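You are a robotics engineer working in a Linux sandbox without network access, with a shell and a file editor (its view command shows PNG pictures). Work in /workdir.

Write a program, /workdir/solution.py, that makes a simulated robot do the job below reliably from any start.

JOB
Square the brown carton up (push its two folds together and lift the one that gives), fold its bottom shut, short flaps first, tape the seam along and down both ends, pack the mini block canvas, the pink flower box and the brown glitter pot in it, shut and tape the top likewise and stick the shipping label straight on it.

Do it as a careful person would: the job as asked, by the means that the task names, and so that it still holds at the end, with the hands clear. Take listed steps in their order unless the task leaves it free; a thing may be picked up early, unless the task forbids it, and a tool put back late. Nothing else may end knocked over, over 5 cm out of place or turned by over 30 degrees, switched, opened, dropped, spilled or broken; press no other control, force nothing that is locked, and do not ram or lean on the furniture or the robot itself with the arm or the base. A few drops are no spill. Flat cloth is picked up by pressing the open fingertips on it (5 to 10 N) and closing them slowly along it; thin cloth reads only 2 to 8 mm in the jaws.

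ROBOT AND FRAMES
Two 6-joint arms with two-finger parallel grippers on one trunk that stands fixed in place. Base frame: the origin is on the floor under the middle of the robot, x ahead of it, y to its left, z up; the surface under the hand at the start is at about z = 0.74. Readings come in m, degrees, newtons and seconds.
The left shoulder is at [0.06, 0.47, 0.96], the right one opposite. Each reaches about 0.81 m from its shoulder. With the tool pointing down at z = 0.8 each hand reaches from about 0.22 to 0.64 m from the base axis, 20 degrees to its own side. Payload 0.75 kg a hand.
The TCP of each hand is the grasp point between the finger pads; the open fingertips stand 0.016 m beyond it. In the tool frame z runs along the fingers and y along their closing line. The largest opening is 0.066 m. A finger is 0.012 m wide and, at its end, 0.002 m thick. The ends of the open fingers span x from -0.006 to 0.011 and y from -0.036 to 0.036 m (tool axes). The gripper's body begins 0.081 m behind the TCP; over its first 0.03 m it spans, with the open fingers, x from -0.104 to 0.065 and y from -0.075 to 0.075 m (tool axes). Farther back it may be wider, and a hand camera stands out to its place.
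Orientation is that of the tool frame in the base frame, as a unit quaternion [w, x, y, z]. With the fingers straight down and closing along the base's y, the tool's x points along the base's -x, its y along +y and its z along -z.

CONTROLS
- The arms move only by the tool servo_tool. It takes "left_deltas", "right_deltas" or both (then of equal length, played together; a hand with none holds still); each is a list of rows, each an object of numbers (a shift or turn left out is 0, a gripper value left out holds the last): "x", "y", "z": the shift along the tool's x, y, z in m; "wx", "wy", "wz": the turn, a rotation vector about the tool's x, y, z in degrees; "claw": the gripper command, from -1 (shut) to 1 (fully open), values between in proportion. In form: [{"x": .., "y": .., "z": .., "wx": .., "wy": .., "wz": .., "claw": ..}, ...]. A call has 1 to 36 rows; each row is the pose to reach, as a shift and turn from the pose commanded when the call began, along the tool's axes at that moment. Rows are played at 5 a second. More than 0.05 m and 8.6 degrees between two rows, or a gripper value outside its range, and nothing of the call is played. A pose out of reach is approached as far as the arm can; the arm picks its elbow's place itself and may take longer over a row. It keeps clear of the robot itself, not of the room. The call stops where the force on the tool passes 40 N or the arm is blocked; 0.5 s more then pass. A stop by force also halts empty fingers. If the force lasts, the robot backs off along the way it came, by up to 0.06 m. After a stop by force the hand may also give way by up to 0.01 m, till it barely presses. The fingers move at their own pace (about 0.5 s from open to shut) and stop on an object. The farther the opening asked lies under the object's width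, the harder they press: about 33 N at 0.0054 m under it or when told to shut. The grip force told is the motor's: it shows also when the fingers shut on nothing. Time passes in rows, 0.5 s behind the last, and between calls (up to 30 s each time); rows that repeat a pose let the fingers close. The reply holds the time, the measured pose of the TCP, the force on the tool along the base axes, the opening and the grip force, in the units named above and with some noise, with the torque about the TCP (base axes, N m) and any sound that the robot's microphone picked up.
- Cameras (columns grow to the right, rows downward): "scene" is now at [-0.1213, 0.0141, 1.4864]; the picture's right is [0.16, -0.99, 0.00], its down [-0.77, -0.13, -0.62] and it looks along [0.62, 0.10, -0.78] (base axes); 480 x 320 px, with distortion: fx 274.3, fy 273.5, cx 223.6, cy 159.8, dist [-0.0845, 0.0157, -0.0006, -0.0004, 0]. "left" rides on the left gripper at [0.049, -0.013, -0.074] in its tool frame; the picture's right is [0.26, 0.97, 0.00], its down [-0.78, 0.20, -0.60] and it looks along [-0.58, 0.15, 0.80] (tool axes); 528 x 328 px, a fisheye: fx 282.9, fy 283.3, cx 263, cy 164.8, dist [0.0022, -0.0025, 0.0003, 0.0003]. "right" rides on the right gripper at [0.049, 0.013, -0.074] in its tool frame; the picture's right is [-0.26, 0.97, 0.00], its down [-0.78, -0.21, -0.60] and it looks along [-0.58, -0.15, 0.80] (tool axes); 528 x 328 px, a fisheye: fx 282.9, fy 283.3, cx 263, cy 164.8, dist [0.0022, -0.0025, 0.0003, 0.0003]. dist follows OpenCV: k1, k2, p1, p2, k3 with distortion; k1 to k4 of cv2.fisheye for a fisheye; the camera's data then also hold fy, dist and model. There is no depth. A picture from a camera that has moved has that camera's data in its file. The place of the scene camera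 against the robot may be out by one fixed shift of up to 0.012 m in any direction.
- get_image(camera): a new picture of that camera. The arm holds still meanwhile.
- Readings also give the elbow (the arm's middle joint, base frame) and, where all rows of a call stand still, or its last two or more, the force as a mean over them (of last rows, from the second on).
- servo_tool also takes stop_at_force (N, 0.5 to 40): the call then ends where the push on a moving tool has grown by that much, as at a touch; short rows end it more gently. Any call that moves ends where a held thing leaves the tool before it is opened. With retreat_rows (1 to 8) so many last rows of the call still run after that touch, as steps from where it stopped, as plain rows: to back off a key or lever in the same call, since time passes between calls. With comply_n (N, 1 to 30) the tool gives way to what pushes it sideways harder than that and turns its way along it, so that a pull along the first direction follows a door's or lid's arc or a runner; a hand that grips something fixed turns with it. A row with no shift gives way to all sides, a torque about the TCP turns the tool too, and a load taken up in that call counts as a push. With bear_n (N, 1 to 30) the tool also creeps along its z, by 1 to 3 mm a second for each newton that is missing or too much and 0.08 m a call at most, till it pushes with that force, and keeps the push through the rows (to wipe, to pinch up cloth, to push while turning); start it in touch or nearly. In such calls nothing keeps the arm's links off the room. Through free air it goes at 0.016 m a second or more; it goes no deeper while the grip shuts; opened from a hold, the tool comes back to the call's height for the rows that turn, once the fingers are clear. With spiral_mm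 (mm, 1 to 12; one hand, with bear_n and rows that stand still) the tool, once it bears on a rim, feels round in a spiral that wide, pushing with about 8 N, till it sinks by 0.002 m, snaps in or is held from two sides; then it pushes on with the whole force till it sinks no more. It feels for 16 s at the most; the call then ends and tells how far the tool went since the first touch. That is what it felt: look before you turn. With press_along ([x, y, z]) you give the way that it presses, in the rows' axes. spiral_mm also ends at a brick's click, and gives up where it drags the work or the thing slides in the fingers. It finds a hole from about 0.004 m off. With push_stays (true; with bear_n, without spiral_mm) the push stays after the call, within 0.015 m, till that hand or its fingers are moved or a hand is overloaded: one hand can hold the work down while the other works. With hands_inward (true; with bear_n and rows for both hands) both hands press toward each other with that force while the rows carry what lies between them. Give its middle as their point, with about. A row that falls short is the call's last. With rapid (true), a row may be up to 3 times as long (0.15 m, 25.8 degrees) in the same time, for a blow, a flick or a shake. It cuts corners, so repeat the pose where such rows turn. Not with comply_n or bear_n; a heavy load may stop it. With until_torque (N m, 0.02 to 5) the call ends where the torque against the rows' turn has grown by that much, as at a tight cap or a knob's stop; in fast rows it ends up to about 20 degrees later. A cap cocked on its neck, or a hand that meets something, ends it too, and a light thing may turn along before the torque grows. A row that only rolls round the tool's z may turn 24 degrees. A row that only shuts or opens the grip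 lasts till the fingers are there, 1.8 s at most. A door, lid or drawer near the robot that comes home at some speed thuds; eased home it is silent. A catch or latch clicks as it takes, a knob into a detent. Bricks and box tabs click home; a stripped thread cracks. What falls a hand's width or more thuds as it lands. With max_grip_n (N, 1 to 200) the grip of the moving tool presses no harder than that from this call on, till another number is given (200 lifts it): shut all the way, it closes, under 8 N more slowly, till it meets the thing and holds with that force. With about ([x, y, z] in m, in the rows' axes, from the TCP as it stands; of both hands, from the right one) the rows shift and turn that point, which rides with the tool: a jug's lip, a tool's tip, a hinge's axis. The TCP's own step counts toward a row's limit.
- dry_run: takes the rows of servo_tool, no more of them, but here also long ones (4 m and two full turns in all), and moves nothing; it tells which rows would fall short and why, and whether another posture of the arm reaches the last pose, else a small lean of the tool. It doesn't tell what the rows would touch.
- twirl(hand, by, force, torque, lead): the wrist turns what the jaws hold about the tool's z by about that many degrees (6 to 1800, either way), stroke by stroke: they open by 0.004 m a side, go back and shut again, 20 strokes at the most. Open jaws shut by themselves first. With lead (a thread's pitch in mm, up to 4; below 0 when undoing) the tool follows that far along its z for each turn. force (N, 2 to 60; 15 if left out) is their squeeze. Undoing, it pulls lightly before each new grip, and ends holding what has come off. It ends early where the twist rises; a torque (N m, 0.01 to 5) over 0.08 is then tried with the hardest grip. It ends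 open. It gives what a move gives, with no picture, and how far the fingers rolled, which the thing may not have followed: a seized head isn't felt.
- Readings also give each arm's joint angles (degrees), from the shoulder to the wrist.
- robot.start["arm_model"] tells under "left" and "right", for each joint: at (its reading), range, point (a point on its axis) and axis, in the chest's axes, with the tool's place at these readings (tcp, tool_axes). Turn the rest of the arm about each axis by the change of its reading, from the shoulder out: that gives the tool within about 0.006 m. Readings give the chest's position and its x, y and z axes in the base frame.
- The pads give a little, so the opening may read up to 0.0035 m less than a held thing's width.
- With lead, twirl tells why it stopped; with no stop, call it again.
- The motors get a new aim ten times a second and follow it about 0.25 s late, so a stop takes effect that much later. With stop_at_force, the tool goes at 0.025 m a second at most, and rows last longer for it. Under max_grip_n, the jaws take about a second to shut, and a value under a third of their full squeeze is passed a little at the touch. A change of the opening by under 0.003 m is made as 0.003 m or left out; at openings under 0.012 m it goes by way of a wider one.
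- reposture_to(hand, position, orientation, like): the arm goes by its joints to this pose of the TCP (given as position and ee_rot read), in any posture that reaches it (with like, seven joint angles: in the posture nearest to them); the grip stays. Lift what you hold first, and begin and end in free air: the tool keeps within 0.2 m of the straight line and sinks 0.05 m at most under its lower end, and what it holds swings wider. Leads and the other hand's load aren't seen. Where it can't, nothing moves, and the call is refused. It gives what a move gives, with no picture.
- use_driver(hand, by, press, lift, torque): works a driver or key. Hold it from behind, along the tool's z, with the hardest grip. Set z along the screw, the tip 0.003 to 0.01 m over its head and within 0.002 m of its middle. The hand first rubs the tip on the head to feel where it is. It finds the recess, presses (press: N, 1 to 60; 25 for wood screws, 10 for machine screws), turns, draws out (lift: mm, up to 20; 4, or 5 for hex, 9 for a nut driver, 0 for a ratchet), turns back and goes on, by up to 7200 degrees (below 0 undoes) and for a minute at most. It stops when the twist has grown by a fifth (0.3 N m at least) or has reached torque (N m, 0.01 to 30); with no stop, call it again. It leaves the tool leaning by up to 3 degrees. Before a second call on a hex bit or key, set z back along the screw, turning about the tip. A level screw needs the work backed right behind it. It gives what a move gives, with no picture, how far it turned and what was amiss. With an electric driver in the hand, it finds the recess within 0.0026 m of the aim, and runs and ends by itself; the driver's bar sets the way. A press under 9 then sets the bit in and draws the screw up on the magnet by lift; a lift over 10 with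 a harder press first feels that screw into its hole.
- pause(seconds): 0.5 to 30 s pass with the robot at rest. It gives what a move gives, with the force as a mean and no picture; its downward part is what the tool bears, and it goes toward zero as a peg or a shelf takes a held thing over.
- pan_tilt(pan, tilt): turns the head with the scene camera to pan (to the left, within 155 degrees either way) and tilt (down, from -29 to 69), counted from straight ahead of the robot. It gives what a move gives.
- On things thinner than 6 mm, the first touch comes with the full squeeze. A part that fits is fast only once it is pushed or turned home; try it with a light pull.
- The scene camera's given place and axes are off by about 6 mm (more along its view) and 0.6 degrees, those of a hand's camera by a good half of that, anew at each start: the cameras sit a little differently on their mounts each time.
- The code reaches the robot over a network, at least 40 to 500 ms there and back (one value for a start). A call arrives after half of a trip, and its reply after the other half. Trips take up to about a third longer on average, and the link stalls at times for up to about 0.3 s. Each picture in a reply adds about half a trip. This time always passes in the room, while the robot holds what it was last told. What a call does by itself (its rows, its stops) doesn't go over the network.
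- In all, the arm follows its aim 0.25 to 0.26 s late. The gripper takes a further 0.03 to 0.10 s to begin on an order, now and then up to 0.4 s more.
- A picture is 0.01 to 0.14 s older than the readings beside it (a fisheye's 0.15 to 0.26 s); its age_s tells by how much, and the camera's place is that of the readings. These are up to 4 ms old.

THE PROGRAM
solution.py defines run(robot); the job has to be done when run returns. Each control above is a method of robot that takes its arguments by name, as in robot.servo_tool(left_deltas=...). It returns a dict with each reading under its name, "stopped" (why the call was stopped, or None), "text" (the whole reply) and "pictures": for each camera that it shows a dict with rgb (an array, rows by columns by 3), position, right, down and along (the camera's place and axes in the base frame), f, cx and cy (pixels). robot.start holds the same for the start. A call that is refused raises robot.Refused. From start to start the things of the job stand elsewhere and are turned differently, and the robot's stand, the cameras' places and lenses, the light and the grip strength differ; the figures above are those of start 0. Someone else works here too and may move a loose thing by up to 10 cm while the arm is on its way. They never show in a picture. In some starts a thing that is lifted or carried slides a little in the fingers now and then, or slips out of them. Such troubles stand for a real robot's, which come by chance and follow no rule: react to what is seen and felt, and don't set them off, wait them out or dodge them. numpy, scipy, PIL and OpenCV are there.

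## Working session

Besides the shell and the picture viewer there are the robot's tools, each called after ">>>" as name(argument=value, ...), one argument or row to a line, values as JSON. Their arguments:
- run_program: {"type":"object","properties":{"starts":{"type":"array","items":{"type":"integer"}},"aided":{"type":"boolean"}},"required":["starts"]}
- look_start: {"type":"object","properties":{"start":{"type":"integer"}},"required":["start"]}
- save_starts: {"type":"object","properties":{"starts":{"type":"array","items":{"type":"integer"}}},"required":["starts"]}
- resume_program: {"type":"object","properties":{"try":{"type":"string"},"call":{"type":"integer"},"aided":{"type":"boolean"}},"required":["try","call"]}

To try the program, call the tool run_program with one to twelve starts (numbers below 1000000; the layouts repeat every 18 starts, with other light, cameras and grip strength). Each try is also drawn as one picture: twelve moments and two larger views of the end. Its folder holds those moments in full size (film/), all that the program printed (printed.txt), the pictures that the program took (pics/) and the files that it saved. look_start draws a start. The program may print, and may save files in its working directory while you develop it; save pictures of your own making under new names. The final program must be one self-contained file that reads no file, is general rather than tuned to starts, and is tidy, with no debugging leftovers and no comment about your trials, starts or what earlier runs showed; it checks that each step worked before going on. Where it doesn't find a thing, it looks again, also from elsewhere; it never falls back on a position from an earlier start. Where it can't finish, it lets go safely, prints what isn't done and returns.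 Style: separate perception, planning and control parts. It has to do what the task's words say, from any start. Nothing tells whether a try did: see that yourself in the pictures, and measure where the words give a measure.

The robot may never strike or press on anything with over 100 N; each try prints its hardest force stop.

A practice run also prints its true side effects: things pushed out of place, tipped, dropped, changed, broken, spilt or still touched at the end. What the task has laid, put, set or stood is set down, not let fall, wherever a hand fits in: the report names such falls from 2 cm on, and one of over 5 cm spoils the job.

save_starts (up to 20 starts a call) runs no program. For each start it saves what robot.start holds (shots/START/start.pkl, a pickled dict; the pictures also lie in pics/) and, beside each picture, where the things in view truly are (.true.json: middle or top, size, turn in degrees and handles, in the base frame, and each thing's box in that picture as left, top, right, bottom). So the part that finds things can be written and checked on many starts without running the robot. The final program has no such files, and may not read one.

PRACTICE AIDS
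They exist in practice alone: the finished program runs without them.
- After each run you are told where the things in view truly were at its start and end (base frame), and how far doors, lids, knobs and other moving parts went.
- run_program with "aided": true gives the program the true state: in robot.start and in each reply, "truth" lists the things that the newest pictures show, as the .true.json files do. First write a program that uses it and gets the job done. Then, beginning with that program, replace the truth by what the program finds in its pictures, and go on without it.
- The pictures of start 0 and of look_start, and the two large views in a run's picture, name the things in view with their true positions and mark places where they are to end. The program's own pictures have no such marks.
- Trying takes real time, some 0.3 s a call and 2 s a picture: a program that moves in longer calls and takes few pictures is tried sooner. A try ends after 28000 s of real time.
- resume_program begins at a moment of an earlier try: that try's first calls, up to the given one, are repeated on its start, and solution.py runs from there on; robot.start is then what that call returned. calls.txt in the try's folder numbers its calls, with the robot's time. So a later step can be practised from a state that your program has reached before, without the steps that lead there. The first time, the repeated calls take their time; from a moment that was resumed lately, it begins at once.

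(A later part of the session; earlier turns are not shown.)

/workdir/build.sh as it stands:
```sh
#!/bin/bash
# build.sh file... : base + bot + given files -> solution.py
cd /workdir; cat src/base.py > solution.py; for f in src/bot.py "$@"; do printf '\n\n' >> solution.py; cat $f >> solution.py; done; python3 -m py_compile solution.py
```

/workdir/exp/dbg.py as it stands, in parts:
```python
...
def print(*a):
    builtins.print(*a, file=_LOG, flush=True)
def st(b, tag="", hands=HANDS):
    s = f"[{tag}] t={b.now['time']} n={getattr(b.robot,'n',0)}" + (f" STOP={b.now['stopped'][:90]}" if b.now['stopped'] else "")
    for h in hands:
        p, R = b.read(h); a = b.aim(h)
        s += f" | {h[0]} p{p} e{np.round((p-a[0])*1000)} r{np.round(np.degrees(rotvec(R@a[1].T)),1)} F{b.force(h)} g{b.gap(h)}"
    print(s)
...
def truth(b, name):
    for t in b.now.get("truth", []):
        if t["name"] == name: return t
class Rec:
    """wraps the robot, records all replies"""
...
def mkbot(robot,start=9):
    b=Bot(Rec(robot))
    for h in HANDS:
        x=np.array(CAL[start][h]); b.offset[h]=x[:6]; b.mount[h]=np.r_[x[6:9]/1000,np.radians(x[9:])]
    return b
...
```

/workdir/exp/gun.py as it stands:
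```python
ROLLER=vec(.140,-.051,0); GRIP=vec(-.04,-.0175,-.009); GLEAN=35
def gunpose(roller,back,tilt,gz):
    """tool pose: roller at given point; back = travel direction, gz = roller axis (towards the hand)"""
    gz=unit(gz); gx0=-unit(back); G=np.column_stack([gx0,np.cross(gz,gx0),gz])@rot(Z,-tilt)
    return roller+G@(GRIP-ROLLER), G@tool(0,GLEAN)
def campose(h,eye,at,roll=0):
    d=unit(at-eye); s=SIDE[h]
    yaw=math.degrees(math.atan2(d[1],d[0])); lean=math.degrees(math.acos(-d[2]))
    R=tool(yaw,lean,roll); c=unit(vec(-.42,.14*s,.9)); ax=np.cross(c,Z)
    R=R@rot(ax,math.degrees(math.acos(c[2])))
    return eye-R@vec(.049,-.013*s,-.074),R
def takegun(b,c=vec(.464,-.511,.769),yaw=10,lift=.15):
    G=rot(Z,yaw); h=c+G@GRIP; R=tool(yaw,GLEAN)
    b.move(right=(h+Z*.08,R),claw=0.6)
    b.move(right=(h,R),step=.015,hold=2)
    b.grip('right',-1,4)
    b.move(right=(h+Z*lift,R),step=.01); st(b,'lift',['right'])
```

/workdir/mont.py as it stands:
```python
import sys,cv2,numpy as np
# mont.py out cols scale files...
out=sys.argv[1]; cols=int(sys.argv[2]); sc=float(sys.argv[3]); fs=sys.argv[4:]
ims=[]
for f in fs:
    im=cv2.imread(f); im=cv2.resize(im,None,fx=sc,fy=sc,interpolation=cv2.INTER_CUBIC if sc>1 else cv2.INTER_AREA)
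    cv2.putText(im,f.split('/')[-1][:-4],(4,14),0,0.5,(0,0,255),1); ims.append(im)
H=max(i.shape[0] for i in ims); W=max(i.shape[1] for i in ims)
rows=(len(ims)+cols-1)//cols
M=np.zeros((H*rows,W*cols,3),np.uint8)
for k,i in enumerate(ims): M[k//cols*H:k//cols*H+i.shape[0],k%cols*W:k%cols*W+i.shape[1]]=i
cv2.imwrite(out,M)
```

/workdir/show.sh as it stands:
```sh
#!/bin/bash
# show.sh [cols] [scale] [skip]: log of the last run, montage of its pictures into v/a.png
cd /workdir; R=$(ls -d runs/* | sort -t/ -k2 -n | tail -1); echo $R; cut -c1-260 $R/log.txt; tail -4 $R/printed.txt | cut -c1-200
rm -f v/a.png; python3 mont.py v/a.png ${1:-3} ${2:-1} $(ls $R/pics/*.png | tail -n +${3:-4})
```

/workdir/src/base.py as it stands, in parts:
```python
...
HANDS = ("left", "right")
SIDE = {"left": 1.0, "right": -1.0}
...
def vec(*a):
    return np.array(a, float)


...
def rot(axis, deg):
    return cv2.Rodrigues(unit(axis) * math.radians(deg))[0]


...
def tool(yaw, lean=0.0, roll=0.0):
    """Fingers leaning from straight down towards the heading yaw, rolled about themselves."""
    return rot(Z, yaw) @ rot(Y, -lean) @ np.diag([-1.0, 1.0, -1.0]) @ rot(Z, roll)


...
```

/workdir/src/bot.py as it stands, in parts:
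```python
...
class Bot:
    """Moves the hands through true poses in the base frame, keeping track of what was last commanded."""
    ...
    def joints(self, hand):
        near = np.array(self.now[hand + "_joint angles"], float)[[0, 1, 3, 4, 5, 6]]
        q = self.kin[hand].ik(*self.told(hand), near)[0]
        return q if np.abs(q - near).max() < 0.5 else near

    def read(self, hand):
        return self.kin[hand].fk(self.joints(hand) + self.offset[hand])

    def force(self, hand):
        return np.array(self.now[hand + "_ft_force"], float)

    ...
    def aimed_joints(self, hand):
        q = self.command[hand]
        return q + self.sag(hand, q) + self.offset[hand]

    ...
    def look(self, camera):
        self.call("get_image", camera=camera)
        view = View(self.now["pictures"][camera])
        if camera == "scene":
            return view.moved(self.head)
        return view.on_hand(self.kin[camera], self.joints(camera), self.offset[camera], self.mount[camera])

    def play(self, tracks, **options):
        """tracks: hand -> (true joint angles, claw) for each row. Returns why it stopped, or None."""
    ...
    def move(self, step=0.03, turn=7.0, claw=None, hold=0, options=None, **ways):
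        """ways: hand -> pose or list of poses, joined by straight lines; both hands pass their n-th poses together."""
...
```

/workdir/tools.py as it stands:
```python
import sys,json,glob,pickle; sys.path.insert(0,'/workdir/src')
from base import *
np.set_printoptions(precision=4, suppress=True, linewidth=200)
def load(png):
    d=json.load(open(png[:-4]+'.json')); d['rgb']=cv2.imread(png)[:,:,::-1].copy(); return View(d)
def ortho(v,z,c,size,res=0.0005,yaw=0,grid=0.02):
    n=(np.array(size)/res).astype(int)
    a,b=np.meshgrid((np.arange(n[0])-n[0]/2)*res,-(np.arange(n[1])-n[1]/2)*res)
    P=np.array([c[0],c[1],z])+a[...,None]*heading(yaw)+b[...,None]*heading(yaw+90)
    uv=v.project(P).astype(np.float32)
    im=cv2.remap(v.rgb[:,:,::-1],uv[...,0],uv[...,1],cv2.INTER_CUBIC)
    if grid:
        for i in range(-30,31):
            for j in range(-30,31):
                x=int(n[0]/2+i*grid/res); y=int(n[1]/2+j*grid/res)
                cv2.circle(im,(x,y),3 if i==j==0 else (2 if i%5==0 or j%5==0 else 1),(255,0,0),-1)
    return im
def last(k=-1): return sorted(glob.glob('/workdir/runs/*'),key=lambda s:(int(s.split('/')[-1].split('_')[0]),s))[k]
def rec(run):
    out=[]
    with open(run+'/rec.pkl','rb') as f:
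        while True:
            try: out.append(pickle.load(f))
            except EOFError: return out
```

>>> resume_program(
  try="013_start9",
  call=6,
  aided=true,
)

```text
start 9: the program ran to its end; ended at 44 s after 20 calls; force stops 0; side effects: none; picture: runs/014_start9/film.png
truly, at the start (base frame, m): brown carton middle [0.435, -0.09, 0.742], turned -90.0 degrees; mini block canvas middle [0.35, 0.1, 0.757], turned -87.0 degrees; brown carton inside top [0.385, -0.09, 0.823], turned -90.0 degrees; pink flower box middle [0.408, 0.21, 0.757], turned -159.0 degrees; brown glitter pot middle [0.517, 0.065, 0.76], turned 143.0 degrees; shipping label middle [0.545, 0.175, 0.815], turned -90.0 degrees; label feeder middle [0.571, 0.175, 0.777], turned -90.0 degrees; brown carton left bottom flap middle [0.343, -0.06, 0.748], turned to 0.0 degrees (shut 90.0, open 0.0); brown carton back bottom flap middle [0.339, -0.25, 0.751], turned to 0.0 degrees (shut 90.0, open 0.0); brown carton front bottom flap middle [0.339, -0.09, 0.742], turned to 0.0 degrees (shut 90.0, open 0.0); brown carton left wall middle [0.435, -0.06, 0.748], turned to 2.0 degrees (shut 90.0, open 0.0); brown carton back wall middle [0.435, -0.25, 0.751], turned to 178.0 degrees (shut 90.0, open 0.0); brown carton left top flap middle [0.527, -0.06, 0.748], turned to 0.0 degrees (shut 90.0, open 0.0); brown carton front top flap middle [0.531, -0.09, 0.742], turned to 0.0 degrees (shut 90.0, open 0.0); brown carton back top flap middle [0.531, -0.25, 0.751], turned to 0.0 degrees (shut 90.0, open 0.0)
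truly, at the end (base frame, m): brown carton middle [0.451, -0.089, 0.742], turned -91.0 degrees; mini block canvas middle [0.35, 0.1, 0.757], turned -87.0 degrees; brown carton inside top [0.401, -0.088, 0.823], turned -91.0 degrees; pink flower box middle [0.408, 0.21, 0.757], turned -159.0 degrees; brown glitter pot middle [0.543, 0.067, 0.76], turned 140.0 degrees; shipping label middle [0.545, 0.175, 0.815], turned -90.0 degrees; brown carton left wall middle [0.452, -0.059, 0.748], turned to 2.0 degrees (shut 90.0, open 0.0); brown carton left top flap middle [0.544, -0.06, 0.748], turned to 0.2 degrees (shut 90.0, open 0.0); brown carton left bottom flap middle [0.359, -0.057, 0.748], turned to 0.2 degrees (shut 90.0, open 0.0); brown carton front top flap middle [0.547, -0.091, 0.742], turned to 0.1 degrees (shut 90.0, open 0.0); brown carton front bottom flap middle [0.355, -0.087, 0.742], turned to 0.0 degrees (shut 90.0, open 0.0); brown carton back wall middle [0.448, -0.249, 0.751], turned to 178.0 degrees (shut 90.0, open 0.0); label feeder middle [0.571, 0.175, 0.777], turned -90.0 degrees; brown carton back bottom flap middle [0.352, -0.247, 0.751], turned to 0.4 degrees (shut 90.0, open 0.0); brown carton back top flap middle [0.544, -0.25, 0.751], turned to 0.4 degrees (shut 90.0, open 0.0); red tape gun middle [0.464, -0.511, 0.769], turned 10.0 degrees
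truly, parts that move: brown carton left bottom flap turns from 90 (shut) to 0 (open) degrees: 0 at the start, 0 to 0.2 on the way, 0.2 at the end; brown carton back bottom flap turns from 90 (shut) to 0 (open) degrees: 0 at the start, 0 to 0.4 on the way, 0.4 at the end; brown carton front bottom flap turns from 90 (shut) to 0 (open) degrees: 0 at the start, 0 to 0 on the way, 0 at the end; brown carton left wall turns from 90 (shut) to 0 (open) degrees: 2 at the start, 2 to 2 on the way, 2 at the end; brown carton back wall turns from 90 (shut) to 0 (open) degrees: 178 at the start, 178 to 178 on the way, 178 at the end; brown carton left top flap turns from 90 (shut) to 0 (open) degrees: 0 at the start, 0 to 0.2 on the way, 0.2 at the end; brown carton front top flap turns from 90 (shut) to 0 (open) degrees: 0 at the start, 0 to 0.1 on the way, 0.1 at the end; brown carton back top flap turns from 90 (shut) to 0 (open) degrees: 0 at the start, 0 to 0.4 on the way, 0.4 at the end
```

```bash
cd /workdir && ./show.sh 3 1 1
```

```text
runs/014_start9
[d0.015] t=13.0 n=1 | l p[0.442 0.032 0.761] e[ 7.  6. 11.] r[-0.5 -0.3  0.8] F[-5.3  9.8  8.9] g0.066 | r p[ 0.434 -0.323  0.801] e[ -1. -14.  -0.] r[-0.2  0.9 -1.1] F[-6.7 -9.5  1. ] g0.066
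     back B=0; back T=0; back wall=178; front B=0; front T=0; left B=0; left T=0; left wall=2;@[0.434, -0.087, 0.755] y-90.0 t6
[d0.03] t=14.9 n=3 | l p[0.443 0.033 0.761] e[ 8. 10. 11.] r[-0.2 -0.1  1.3] F[-14.9  21.   11.2] g0.066 | r p[ 0.439 -0.323  0.799] e[  4. -28.  -2.] r[-0.9  1.  -2.2] F[ -9.1 -16.9   2.2] g0.066
     back B=0; back T=0; back wall=178; front B=0; front T=0; left B=0; left T=0; left wall=2;@[0.436, -0.087, 0.754] y-89.0 t6
[d0.045] t=16.9 n=5 | l p[0.448 0.035 0.761] e[13. 16. 11.] r[-0.1 -0.1  1.8] F[-15.3  24.8  11.9] g0.066 | r p[ 0.445 -0.32   0.8  ] e[ 11. -41.  -2.] r[-1.2  0.7 -2.2] F[ -9.7 -22.5   4.6] g0.0661
     back B=0; back T=0; back wall=178; front B=0; front T=0; left B=0; left T=0; left wall=2;@[0.442, -0.085, 0.754] y-89.0 t6
[d0.06] t=19.0 n=7 STOP=stopped in row 5 (right hand): the arm was blocked (hand on something outside); the comman | l p[0.454 0.037 0.761] e[ 2. -1.  5.] r[-0.4 -0.3  0.3] F[-2.5  3.3  2.7] g0.066 | r p[ 0.453 -0.318  0.799] e[-1. -0. -1.] r[ 0.   0.  -0.1] F
   TXT stops so far: 1
   TXT stopped in row 5 (right hand): the arm was blocked (hand on something outside); the commanded pose is now the measured one
     back B=0; back T=0; back wall=178; front B=0; front T=0; left B=0; left T=0; left wall=2;@[0.448, -0.082, 0.754] y-89.0 t6
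[d0.075] t=23.0 n=9 STOP=stopped in row 16 (right hand): the arm was blocked (hand on something outside); the comma | l p[0.46  0.039 0.761] e[ 3. -2.  7.] r[-0.6 -0.5  0.1] F[ 2.9 -1.8  2.6] g0.066 | r p[ 0.459 -0.316  0.8  ] e[ 1. -1. -1.] r[ 0.   0.1 -0.2] 
   TXT stops so far: 2
   TXT stopped in row 16 (right hand): the arm was blocked (hand on something outside); the commanded pose is now the measured one
     back B=0; back T=0; back wall=178; front B=-0; front T=0; left B=0; left T=0; left wall=2;@[0.454, -0.08, 0.754] y-89.0 t6
[th25] t=25.6 n=11 | l p[0.46  0.039 0.761] e[ 3. -2.  7.] r[-0.4 -0.5  0. ] F[ 4.2 -2.   1.9] g0.066 | r p[ 0.441 -0.314  0.804] e[  6. -23.  -9.] r[-0.7  0.9 -2. ] F[ 9.3 -4.9 -5.7] g0.066
   TXT stops so far: 2
     back B=0; back T=0; back wall=178; front B=-0; front T=0; left B=0; left T=0; left wall=2;@[0.449, -0.081, 0.754] y-91.0 t6
[th35] t=27.8 n=13 | l p[0.465 0.046 0.761] e[9. 4. 7.] r[-0.2 -0.7 -0. ] F[2.5 1.5 1.9] g0.066 | r p[ 0.437 -0.304  0.821] e[  2. -25. -11.] r[-1.7  1.3 -2.3] F[ 1.6 -8.9 -4.9] g0.066
   TXT stops so far: 2
     back B=0; back T=0; back wall=178; front B=-0; front T=0; left B=0; left T=0; left wall=2;@[0.452, -0.075, 0.759] y-93.0 t9
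[th45] t=30.0 n=15 | l p[0.465 0.046 0.761] e[9. 5. 7.] r[-0.2 -0.6  0. ] F[2.2 3.  2.6] g0.066 | r p[ 0.446 -0.298  0.844] e[ 11. -35.  -4.] r[-1.7  0.9 -3. ] F[ -3.6 -14.5  -0.6] g0.066
   TXT stops so far: 2
     back B=0; back T=0; back wall=178; front B=-0; front T=0; left B=0; left T=0; left wall=2;@[0.454, -0.072, 0.766] y-92.0 t13
[rel] t=33.1 n=17 | l p[0.459 0.04  0.761] e[ 3. -1.  7.] r[-0.4 -0.4 -0.2] F[ 1.5 -2.1  1.1] g0.066 | r p[ 0.437 -0.322  0.906] e[ 2.  0. -6.] r[-0.   0.4 -0.3] F[ 9.9  3.8 -3.4] g0.066
     back B=0; back T=0; back wall=178; front B=0; front T=0; left B=0; left T=0; left wall=2;@[0.451, -0.089, 0.742] y-91.0 t0
     back B=0; back T=0; back wall=178; front B=0; front T=0; left B=0; left T=0; left wall=2;@[0.451, -0.089, 0.742] y-91.0 t0
```

View /workdir/v/a.png

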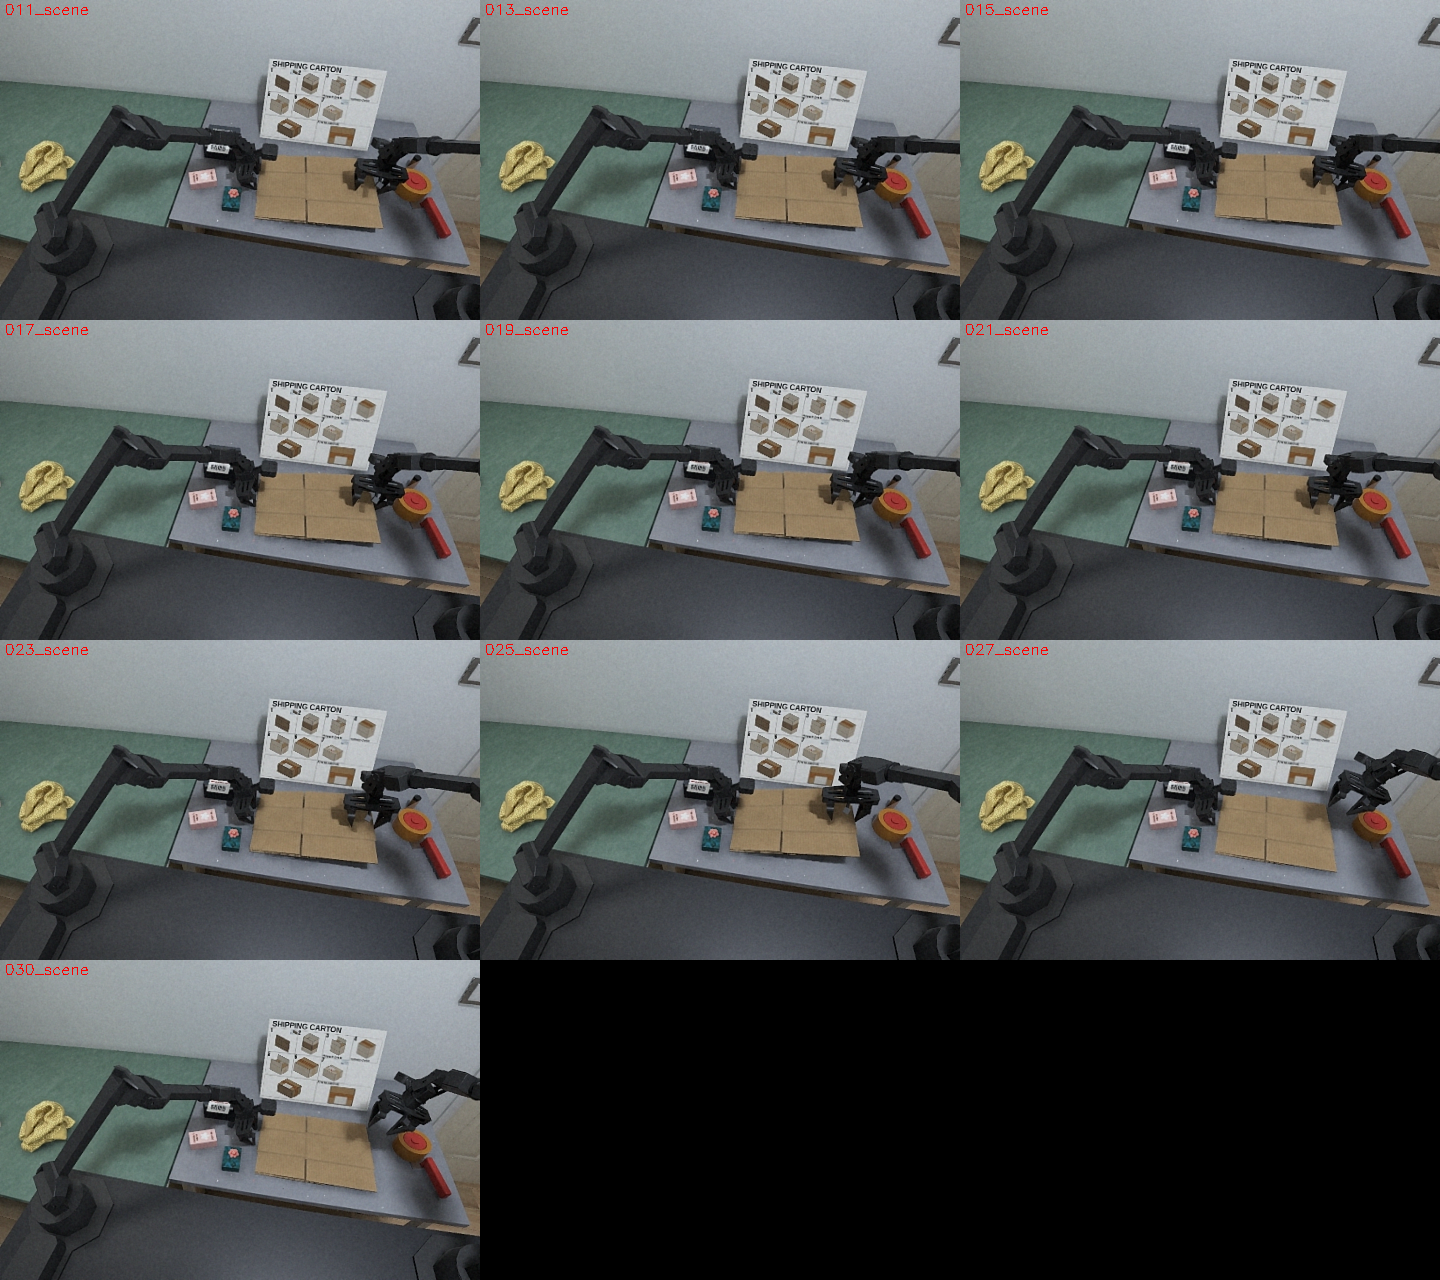

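```bash
cd /workdir && python3 -c "
import cv2
a=cv2.imread('runs/013_start9/pics/005_left.png')[40:200,100:420][::-1,::-1]
cv2.imwrite('v/b.png',cv2.resize(a,None,fx=4,fy=4,interpolation=cv2.INTER_CUBIC))"
cat >> exp/dbg.py <<'EOF'
def tip(p,R,off): return (p-R@vec(*off),R)
def ang(b,cam='scene'):
    b.look(cam); c=truth(b,'brown carton'); w=truth(b,'brown carton left wall') or truth(b,'brown carton back wall')
    print('    wall',w and w['now'],c and (c['centre'],c['yaw'],c['tilt'])); return w and (w['now'] if 'left' in w['name'] else 180-w['now'])
EOF
cat > exp/e8.py <<'EOF'
def run(robot):
    b=mkbot(robot); robot=b.robot
    x=.42
    L=lambda y,z,lean: tip(vec(x,y,z),tool(-90,lean),(-.006,0,.016))
    RR=lambda y,z,lean: tip(vec(x,y,z),rot(X,lean)@tool(0),(0,-.033,.016))
    b.move(left=L(.035,.80,8),right=RR(-.375,.80,20))
    for ll,rl in [(8,20),(8,35)]:
        b.move(left=L(.03,.738,ll),right=RR(-.375,.736,rl),step=.015,hold=2); st(b,'down')
        for d in [.015,.035]:
            b.move(left=L(.02-d*.4,.738,ll),right=RR(-.36+d,.738,rl),step=.005,hold=2); st(b,f'd{d}'); ang(b)
        for z in [.755,.775]:
            b.move(right=RR(-.36+d,z,rl),step=.005,hold=2); st(b,f'z{z}'); a=ang(b)
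        if a>4: break
        b.move(right=RR(-.36+.01,.745,rl),step=.005)
        b.move(left=L(.035,.76,ll),right=RR(-.38,.75,rl),step=.01)
EOF
./build.sh exp/dbg.py exp/gun.py exp/e8.py; python3 sim.py 9
```

```text
Traceback (most recent call last):
  File "/workdir/sim.py", line 40, in <module>
    runpy.run_path('/workdir/solution.py')['run'](f); print('ok',round(f.t),'s')
    ~~~~~~~~~~~~~~~~~~~~~~~~~~~~~~~~~~~~~~~~~~~~~^^^
  File "/workdir/solution.py", line 388, in run
    if a>4: break
       ^^^
TypeError: '>' not supported between instances of 'NoneType' and 'int'
```

>>> resume_program(
  try="013_start9",
  call=1,
  aided=true,
)

```text
start 9: the program ran to its end; ended at 34 s after 23 calls; force stops 0; side effects: order carton right is still touched; picture: runs/015_start9/film.png
truly, at the start (base frame, m): brown carton middle [0.435, -0.09, 0.742], turned -90.0 degrees; mini block canvas middle [0.35, 0.1, 0.757], turned -87.0 degrees; brown carton inside top [0.385, -0.09, 0.823], turned -90.0 degrees; pink flower box middle [0.408, 0.21, 0.757], turned -159.0 degrees; brown glitter pot middle [0.517, 0.065, 0.76], turned 143.0 degrees; shipping label middle [0.545, 0.175, 0.815], turned -90.0 degrees; label feeder middle [0.571, 0.175, 0.777], turned -90.0 degrees; brown carton left bottom flap middle [0.343, -0.06, 0.748], turned to 0.0 degrees (shut 90.0, open 0.0); brown carton back bottom flap middle [0.339, -0.25, 0.751], turned to 0.0 degrees (shut 90.0, open 0.0); brown carton front bottom flap middle [0.339, -0.09, 0.742], turned to 0.0 degrees (shut 90.0, open 0.0); brown carton left wall middle [0.435, -0.06, 0.748], turned to 2.0 degrees (shut 90.0, open 0.0); brown carton back wall middle [0.435, -0.25, 0.751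], turned to 178.0 degrees (shut 90.0, open 0.0); brown carton left top flap middle [0.527, -0.06, 0.748], turned to 0.0 degrees (shut 90.0, open 0.0); brown carton front top flap middle [0.531, -0.09, 0.742], turned to 0.0 degrees (shut 90.0, open 0.0); brown carton back top flap middle [0.531, -0.25, 0.751], turned to 0.0 degrees (shut 90.0, open 0.0)
truly, at the end (base frame, m): brown carton middle [0.429, -0.117, 0.745], turned -90.0 degrees; mini block canvas middle [0.35, 0.1, 0.757], turned -87.0 degrees; brown carton inside top [0.379, -0.115, 0.826], turned -90.0 degrees; pink flower box middle [0.408, 0.21, 0.757], turned -159.0 degrees; brown glitter pot middle [0.517, 0.065, 0.76], turned 143.0 degrees; shipping label middle [0.545, 0.175, 0.815], turned -90.0 degrees; brown carton right wall middle [0.431, -0.307, 0.753], turned to 2.0 degrees (shut 90.0, open 0.0); brown carton back wall middle [0.43, -0.276, 0.759], turned to 178.0 degrees (shut 90.0, open 0.0); brown carton right bottom flap middle [0.338, -0.307, 0.753], turned to -0.0 degrees (shut 90.0, open 0.0); brown carton right top flap middle [0.523, -0.306, 0.753], turned to -0.0 degrees (shut 90.0, open 0.0); brown carton back bottom flap middle [0.334, -0.277, 0.759], turned to 0.0 degrees (shut 90.0, open 0.0); brown carton left wall middle [0.429, -0.087, 0.751], turned to 2.0 degrees (shut 90.0, open 0.0); brown carton back top flap middle [0.527, -0.276, 0.759], turned to 0.0 degrees (shut 90.0, open 0.0); brown carton left bottom flap middle [0.336, -0.087, 0.751], turned to 0.0 degrees (shut 90.0, open 0.0); red tape gun middle [0.464, -0.511, 0.769], turned 10.0 degrees; brown carton left top flap middle [0.521, -0.086, 0.751], turned to 0.0 degrees (shut 90.0, open 0.0)
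truly, parts that move: brown carton left bottom flap turns from 90 (shut) to 0 (open) degrees: 0 at the start, 0 to 0 on the way, 0 at the end; brown carton back bottom flap turns from 90 (shut) to 0 (open) degrees: 0 at the start, 0 to 0 on the way, 0 at the end; brown carton front bottom flap turns from 90 (shut) to 0 (open) degrees: 0 at the start, 0 to 0 on the way, -0 at the end; brown carton left wall turns from 90 (shut) to 0 (open) degrees: 2 at the start, 2 to 2 on the way, 2 at the end; brown carton back wall turns from 90 (shut) to 0 (open) degrees: 178 at the start, 178 to 178 on the way, 178 at the end; brown carton left top flap turns from 90 (shut) to 0 (open) degrees: 0 at the start, 0 to 0 on the way, 0 at the end; brown carton front top flap turns from 90 (shut) to 0 (open) degrees: 0 at the start, 0 to 0 on the way, -0 at the end; brown carton back top flap turns from 90 (shut) to 0 (open) degrees: 0 at the start, 0 to 0 on the way, 0 at the end
```

```bash
cd /workdir && ./show.sh 4 0.8 1
```

```text
runs/015_start9
[down] t=6.8 n=2 | l p[0.422 0.039 0.76 ] e[2. 1. 7.] r[-0.1 -0.   0.6] F[-10.3  12.7   8.5] g0.0657 | r p[ 0.423 -0.348  0.767] e[3. 2. 5.] r[ 0.4 -0.5  0.2] F[-0.5 -0.7  6.7] g0.0658
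[d0.015] t=9.1 n=3 | l p[0.427 0.025 0.759] e[7. 3. 6.] r[-0.2 -0.3  0.1] F[-10.2  17.    5.6] g0.066 | r p[ 0.425 -0.334  0.767] e[  6. -15.   3.] r[-0.  -0.2 -1.7] F[-6.3 -9.6  9. ] g0.066
    wall 2.0 ([0.435, -0.09, 0.742], -90.0, 0)
[d0.035] t=11.3 n=5 | l p[0.438 0.031 0.759] e[18. 17.  6.] r[ 0.6 -0.3  0.9] F[-12.3  22.9   7.6] g0.066 | r p[ 0.429 -0.326  0.767] e[  9. -27.   2.] r[-0.2 -0.4 -2.8] F[ -8.2 -14.8   9.4] g0.066
    wall 2.0 ([0.436, -0.084, 0.742], -90.0, 0)
[z0.755] t=13.5 n=7 | l p[0.44  0.032 0.759] e[20. 18.  7.] r[ 0.7 -0.5  0.4] F[-12.5  22.7   8.4] g0.066 | r p[ 0.424 -0.325  0.772] e[  4. -25. -10.] r[-0.8  0.6 -2.2] F[  0.2 -11.6  -8.7] g0.066
    wall 2.0 ([0.435, -0.083, 0.743], -90.0, 1)
[z0.775] t=15.7 n=9 | l p[0.44  0.032 0.759] e[20. 18.  7.] r[ 0.7 -0.5  0.4] F[-11.8  23.4   8.9] g0.066 | r p[ 0.424 -0.324  0.792] e[  4. -24. -10.] r[-0.7  0.3 -2.1] F[  2.4 -10.4  -6.7] g0.066
    wall 2.0 ([0.435, -0.083, 0.749], -90.0, 4)
[down] t=21.4 n=13 | l p[0.424 0.039 0.759] e[4. 1. 6.] r[ 0.  -0.1  0.3] F[-8.4  9.8  6.6] g0.0658 | r p[ 0.423 -0.356  0.773] e[4. 1. 5.] r[-0.1 -0.6 -0.4] F[-5.6 -0.7  9. ] g0.0655
[d0.015] t=23.7 n=14 | l p[0.428 0.026 0.76 ] e[8. 4. 7.] r[-0.2 -0.2  0.2] F[-11.4  14.3   5.8] g0.066 | r p[ 0.425 -0.337  0.773] e[  5. -10.   3.] r[-0.  -0.9 -1.6] F[-3.3 -7.4  8.2] g0.066
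    wall 2.0 ([0.433, -0.089, 0.742], -90.0, 0)
[d0.035] t=25.9 n=16 | l p[0.434 0.025 0.759] e[14. 11.  6.] r[ 0.3 -0.3  0.7] F[-11.3  19.9   6. ] g0.066 | r p[ 0.428 -0.329  0.773] e[  8. -22.   3.] r[-0.3 -0.7 -2.6] F[ -6.8 -12.4   8. ] g0.066
    wall 2.0 ([0.434, -0.089, 0.745], -90.0, 2)
[z0.755] t=28.0 n=18 | l p[0.435 0.026 0.759] e[16. 12.  6.] r[ 0.3 -0.3  0.5] F[-9.  15.6  5.7] g0.0658 | r p[ 0.422 -0.313  0.782] e[ 2. -6. -5.] r[-0.3 -0.1 -0.7] F[ 8.6 -2.1 -8.1] g0.066
    wall 2.0 ([0.433, -0.088, 0.752], -90.0, 5)
[z0.775] t=30.2 n=20 | l p[0.434 0.025 0.759] e[14. 11.  6.] r[ 0.4 -0.3  0.3] F[-7.5 14.5  5.8] g0.0658 | r p[ 0.42  -0.309  0.801] e[-0. -2. -6.] r[-0.   0.3 -0.5] F[ 5.3  0.  -8.2] g0.066
    wall 2.0 ([0.432, -0.089, 0.758], -90.0, 9)
```

View /workdir/v/b.png

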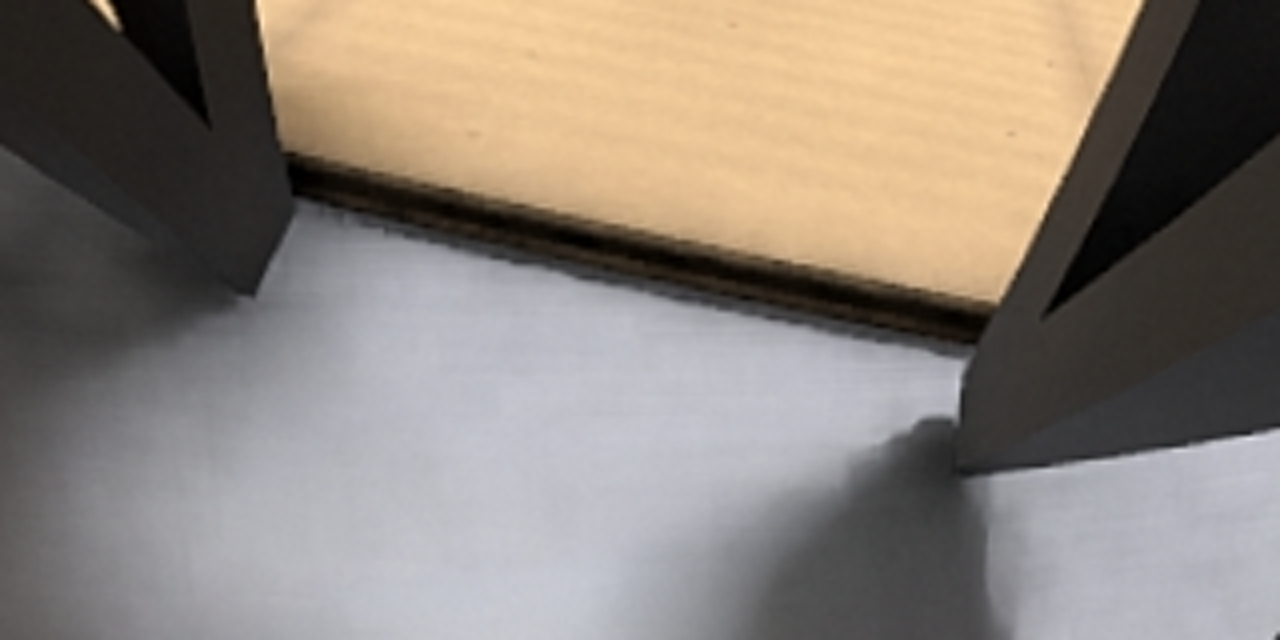

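```bash
cd /workdir && cat > exp/e8.py <<'EOF'
def run(robot):
    b=mkbot(robot); robot=b.robot
    x=.42
    OL,OR=(0,.033,.016),(0,-.033,.016)
    L=lambda y,z,lean=20: tip(vec(x,y,z),rot(X,-lean)@tool(0),OL)
    RR=lambda y,z,lean=20: tip(vec(x,y,z),rot(X,lean)@tool(0),OR)
    def tips():
        t=[b.read(h)[0]+b.read(h)[1]@vec(*o) for h,o in zip(HANDS,(OL,OR))]; print('   tips',*[np.round(a*1000,1) for a in t]); return t
    b.move(left=L(.035,.80),right=RR(-.375,.80))
    b.move(left=L(.027,.735),right=RR(-.367,.735),step=.015,hold=2); st(b,'down'); t0=tips()
    want=[t0[0][2]+.0022,t0[1][2]+.0082]; z=[.743,.750]
    for i in range(4):
        b.move(left=L(.027,z[0]),right=RR(-.367,z[1]),step=.004,hold=1); t=tips()
        z=[z[k]+max(0,min(.004,want[k]-t[k][2])) for k in (0,1)]
    for d in [.004,.012,.024,.036]:
        b.move(left=L(.02-d*.4,z[0]-.002),right=RR(-.36+d,z[1]),step=.004,hold=2); st(b,f'd{d}'); tips(); a=ang(b)
        if a and a>4: break
    for zz in [.765,.785]:
        b.move(right=RR(-.36+d,zz),step=.005,hold=2); st(b,f'z{zz}'); tips(); a=ang(b)
    b.look('left'); b.look('right')
EOF
./build.sh exp/dbg.py exp/gun.py exp/e8.py; python3 sim.py 9
```

```text
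ok 20 s
```

>>> resume_program(
  try="013_start9",
  call=1,
  aided=true,
)

```text
start 9: the program ran to its end; ended at 26 s after 20 calls; force stops 0; side effects: none; picture: runs/016_start9/film.png
truly, at the start (base frame, m): brown carton middle [0.435, -0.09, 0.742], turned -90.0 degrees; mini block canvas middle [0.35, 0.1, 0.757], turned -87.0 degrees; brown carton inside top [0.385, -0.09, 0.823], turned -90.0 degrees; pink flower box middle [0.408, 0.21, 0.757], turned -159.0 degrees; brown glitter pot middle [0.517, 0.065, 0.76], turned 143.0 degrees; shipping label middle [0.545, 0.175, 0.815], turned -90.0 degrees; label feeder middle [0.571, 0.175, 0.777], turned -90.0 degrees; brown carton left bottom flap middle [0.343, -0.06, 0.748], turned to 0.0 degrees (shut 90.0, open 0.0); brown carton back bottom flap middle [0.339, -0.25, 0.751], turned to 0.0 degrees (shut 90.0, open 0.0); brown carton front bottom flap middle [0.339, -0.09, 0.742], turned to 0.0 degrees (shut 90.0, open 0.0); brown carton left wall middle [0.435, -0.06, 0.748], turned to 2.0 degrees (shut 90.0, open 0.0); brown carton back wall middle [0.435, -0.25, 0.751], turned to 178.0 degrees (shut 90.0, open 0.0); brown carton left top flap middle [0.527, -0.06, 0.748], turned to 0.0 degrees (shut 90.0, open 0.0); brown carton front top flap middle [0.531, -0.09, 0.742], turned to 0.0 degrees (shut 90.0, open 0.0); brown carton back top flap middle [0.531, -0.25, 0.751], turned to 0.0 degrees (shut 90.0, open 0.0)
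truly, at the end (base frame, m): brown carton middle [0.439, -0.062, 0.742], turned -92.0 degrees; mini block canvas middle [0.35, 0.1, 0.757], turned -87.0 degrees; brown carton inside top [0.39, -0.061, 0.823], turned -92.0 degrees; pink flower box middle [0.408, 0.21, 0.757], turned -159.0 degrees; brown glitter pot middle [0.517, 0.067, 0.76], turned 144.0 degrees; shipping label middle [0.545, 0.175, 0.815], turned -90.0 degrees; brown carton left wall middle [0.44, -0.032, 0.748], turned to 2.0 degrees (shut 90.0, open 0.0); brown carton left bottom flap middle [0.348, -0.03, 0.748], turned to 0.0 degrees (shut 90.0, open 0.0); brown carton front bottom flap middle [0.343, -0.06, 0.742], turned to 0.0 degrees (shut 90.0, open 0.0); brown carton back wall middle [0.434, -0.222, 0.751], turned to 178.0 degrees (shut 90.0, open 0.0); brown carton left top flap middle [0.532, -0.035, 0.748], turned to 0.0 degrees (shut 90.0, open 0.0); brown carton back bottom flap middle [0.338, -0.219, 0.751], turned to 0.0 degrees (shut 90.0, open 0.0); brown carton front top flap middle [0.535, -0.065, 0.742], turned to 0.0 degrees (shut 90.0, open 0.0); brown carton back top flap middle [0.531, -0.225, 0.751], turned to 0.0 degrees (shut 90.0, open 0.0); red tape gun middle [0.464, -0.511, 0.769], turned 10.0 degrees; label feeder middle [0.571, 0.175, 0.777], turned -90.0 degrees
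truly, parts that move: brown carton left bottom flap turns from 90 (shut) to 0 (open) degrees: 0 at the start, 0 to 0 on the way, 0 at the end; brown carton back bottom flap turns from 90 (shut) to 0 (open) degrees: 0 at the start, 0 to 0 on the way, 0 at the end; brown carton front bottom flap turns from 90 (shut) to 0 (open) degrees: 0 at the start, 0 to 0 on the way, 0 at the end; brown carton left wall turns from 90 (shut) to 0 (open) degrees: 2 at the start, 2 to 2 on the way, 2 at the end; brown carton back wall turns from 90 (shut) to 0 (open) degrees: 178 at the start, 178 to 178 on the way, 178 at the end; brown carton left top flap turns from 90 (shut) to 0 (open) degrees: 0 at the start, 0 to 0 on the way, 0 at the end; brown carton front top flap turns from 90 (shut) to 0 (open) degrees: 0 at the start, 0 to 0 on the way, 0 at the end; brown carton back top flap turns from 90 (shut) to 0 (open) degrees: 0 at the start, 0 to 0 on the way, 0 at the end
```

```bash
cd /workdir && ./show.sh 2 1.5 6
```

```text
runs/016_start9
[down] t=8.8 n=2 | l p[0.423 0.003 0.769] e[3. 1. 8.] r[-0.1  0.   0.2] F[-10.6  13.7  11.1] g0.066 | r p[ 0.423 -0.343  0.767] e[ 3. -1.  6.] r[ 0.5 -0.3 -0.4] F[-0.3 -3.8 15.1] g0.0657
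   tips [422.4  28.4 743.1] [ 423.2 -367.8  740.3]
   tips [422.7  27.3 743.3] [ 420.7 -367.   744.3]
   tips [421.8  27.8 743.1] [ 420.  -365.9  749.4]
   tips [420.8  28.2 743. ] [ 420.  -365.9  749.4]
   tips [420.6  28.5 742.9] [ 420.  -365.9  749.4]
[d0.004] t=15.6 n=7 | l p[ 0.423 -0.006  0.78 ] e[3. 1. 3.] r[-0.5 -0.1 -0.1] F[-11.2  12.7   2.2] g0.066 | r p[ 0.417 -0.332  0.776] e[-3. -1. -4.] r[0.2 0.5 0. ] F[-1.3 -1.1 -3.5] g0.066
   tips [423.   19.  753.1] [ 416.6 -357.4  749.4]
    wall 2.0 ([0.435, -0.088, 0.742], -90.0, 0)
[d0.012] t=17.3 n=9 | l p[ 0.423 -0.01   0.781] e[3. 1. 5.] r[-0.5 -0.1 -0.2] F[-10.9  12.9   1.9] g0.066 | r p[ 0.416 -0.325  0.776] e[-4. -3. -4.] r[0.1 0.5 0.1] F[-2.1 -1.5 -3.4] g0.066
   tips [422.9  15.6 754.4] [ 415.6 -350.5  749.4]
    wall 2.0 ([0.437, -0.081, 0.742], -91.0, 0)
[d0.024] t=19.3 n=11 | l p[ 0.421 -0.015  0.781] e[1. 0. 5.] r[-0.5 -0.  -0.2] F[-10.9  13.4   3.3] g0.066 | r p[ 0.417 -0.312  0.778] e[-3. -2. -2.] r[0.1 0.1 0.2] F[-4.  -2.1  0.3] g0.066
   tips [421.3  10.5 754.3] [ 417.2 -337.9  751.7]
    wall 2.0 ([0.438, -0.069, 0.742], -91.0, 0)
[d0.036] t=21.2 n=13 | l p[ 0.423 -0.019  0.781] e[3. 1. 5.] r[-0.5 -0.  -0.3] F[-11.4  14.2   2.9] g0.066 | r p[ 0.419 -0.299  0.781] e[-1. -0.  1.] r[ 0.2 -0.3 -0. ] F[-6.9 -2.3  2.4] g0.066
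   tips [422.9   6.1 754.7] [ 419.1 -324.1  755. ]
    wall 2.0 ([0.439, -0.062, 0.742], -92.0, 0)
[z0.765] t=23.2 n=15 | l p[ 0.423 -0.019  0.781] e[3. 1. 5.] r[-0.5 -0.  -0.3] F[-11.8  13.1   3.2] g0.066 | r p[ 0.417 -0.299  0.785] e[-3. -1. -6.] r[-0.1  0.7  0. ] F[-0.7 -0.6 -8.1] g0.066
   tips [422.9   6.1 754.7] [ 416.2 -325.   758.8]
    wall 2.0 ([0.439, -0.062, 0.742], -92.0, 0)
[z0.785] t=25.4 n=17 | l p[ 0.423 -0.019  0.781] e[3. 1. 5.] r[-0.5 -0.  -0.3] F[-11.5  13.3   2.8] g0.066 | r p[ 0.417 -0.299  0.805] e[-3. -1. -7.] r[-0.1  0.7  0.1] F[ 0.1  1.4 -7.7] g0.066
   tips [422.9   6.1 754.7] [ 416.7 -324.9  778.3]
    wall 2.0 ([0.439, -0.062, 0.742], -92.0, 0)
```

```bash
cd /workdir
cat > exp/e9.py <<'EOF'
def run(robot):
    b=Bot(Rec(robot)); robot=b.robot
    rng=np.random.default_rng(1)
    data=[]
    def go(qs,n,hold):
        tr={}
        for h in HANDS:
            q0=b.aimed_joints(h); tr[h]=[(q0+(qs[h]-q0)*(k+1)/n,None) for k in range(n)]+[(qs[h],None)]*hold
        before={h:b.joints(h) for h in HANDS}
        s=b.play(tr)
        for h in HANDS: data.append(dict(h=h,cmd=b.command[h].copy(),q=b.joints(h),q0=before[h],n=n,hold=hold,F=b.force(h),T=b.now[h+'_ft_torque'],s=s,want=qs[h]))
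    for (x,y,z,yaw,lean,roll) in [(.35,.2,.98,0,0,0),(.42,.06,.93,-50,20,0),(.33,.12,1.0,-90,70,0),(.3,.4,.92,0,10,60),(.48,.22,1.08,-60,60,-60)]:
        P={h:(vec(x,y*SIDE[h],z),tool(yaw*SIDE[h],lean,roll*SIDE[h])) for h in HANDS}
        b.move(**P)
        base={h:b.aimed_joints(h) for h in HANDS}
        for i in range(14):
            amp=[3,3,1.5,1.5,3,.8,.8][i%7]
            go({h:base[h]+rng.uniform(-1,1,6)*amp*vec(.7,.7,.7,1,1,1) for h in HANDS},[2,4][i%2],[0,2][i//7])
        b.move(**P)
    pickle.dump(data,open('fr.pkl','wb'))
EOF
./build.sh exp/dbg.py exp/e9.py; python3 sim.py 9
```

```text
ok 122 s
```

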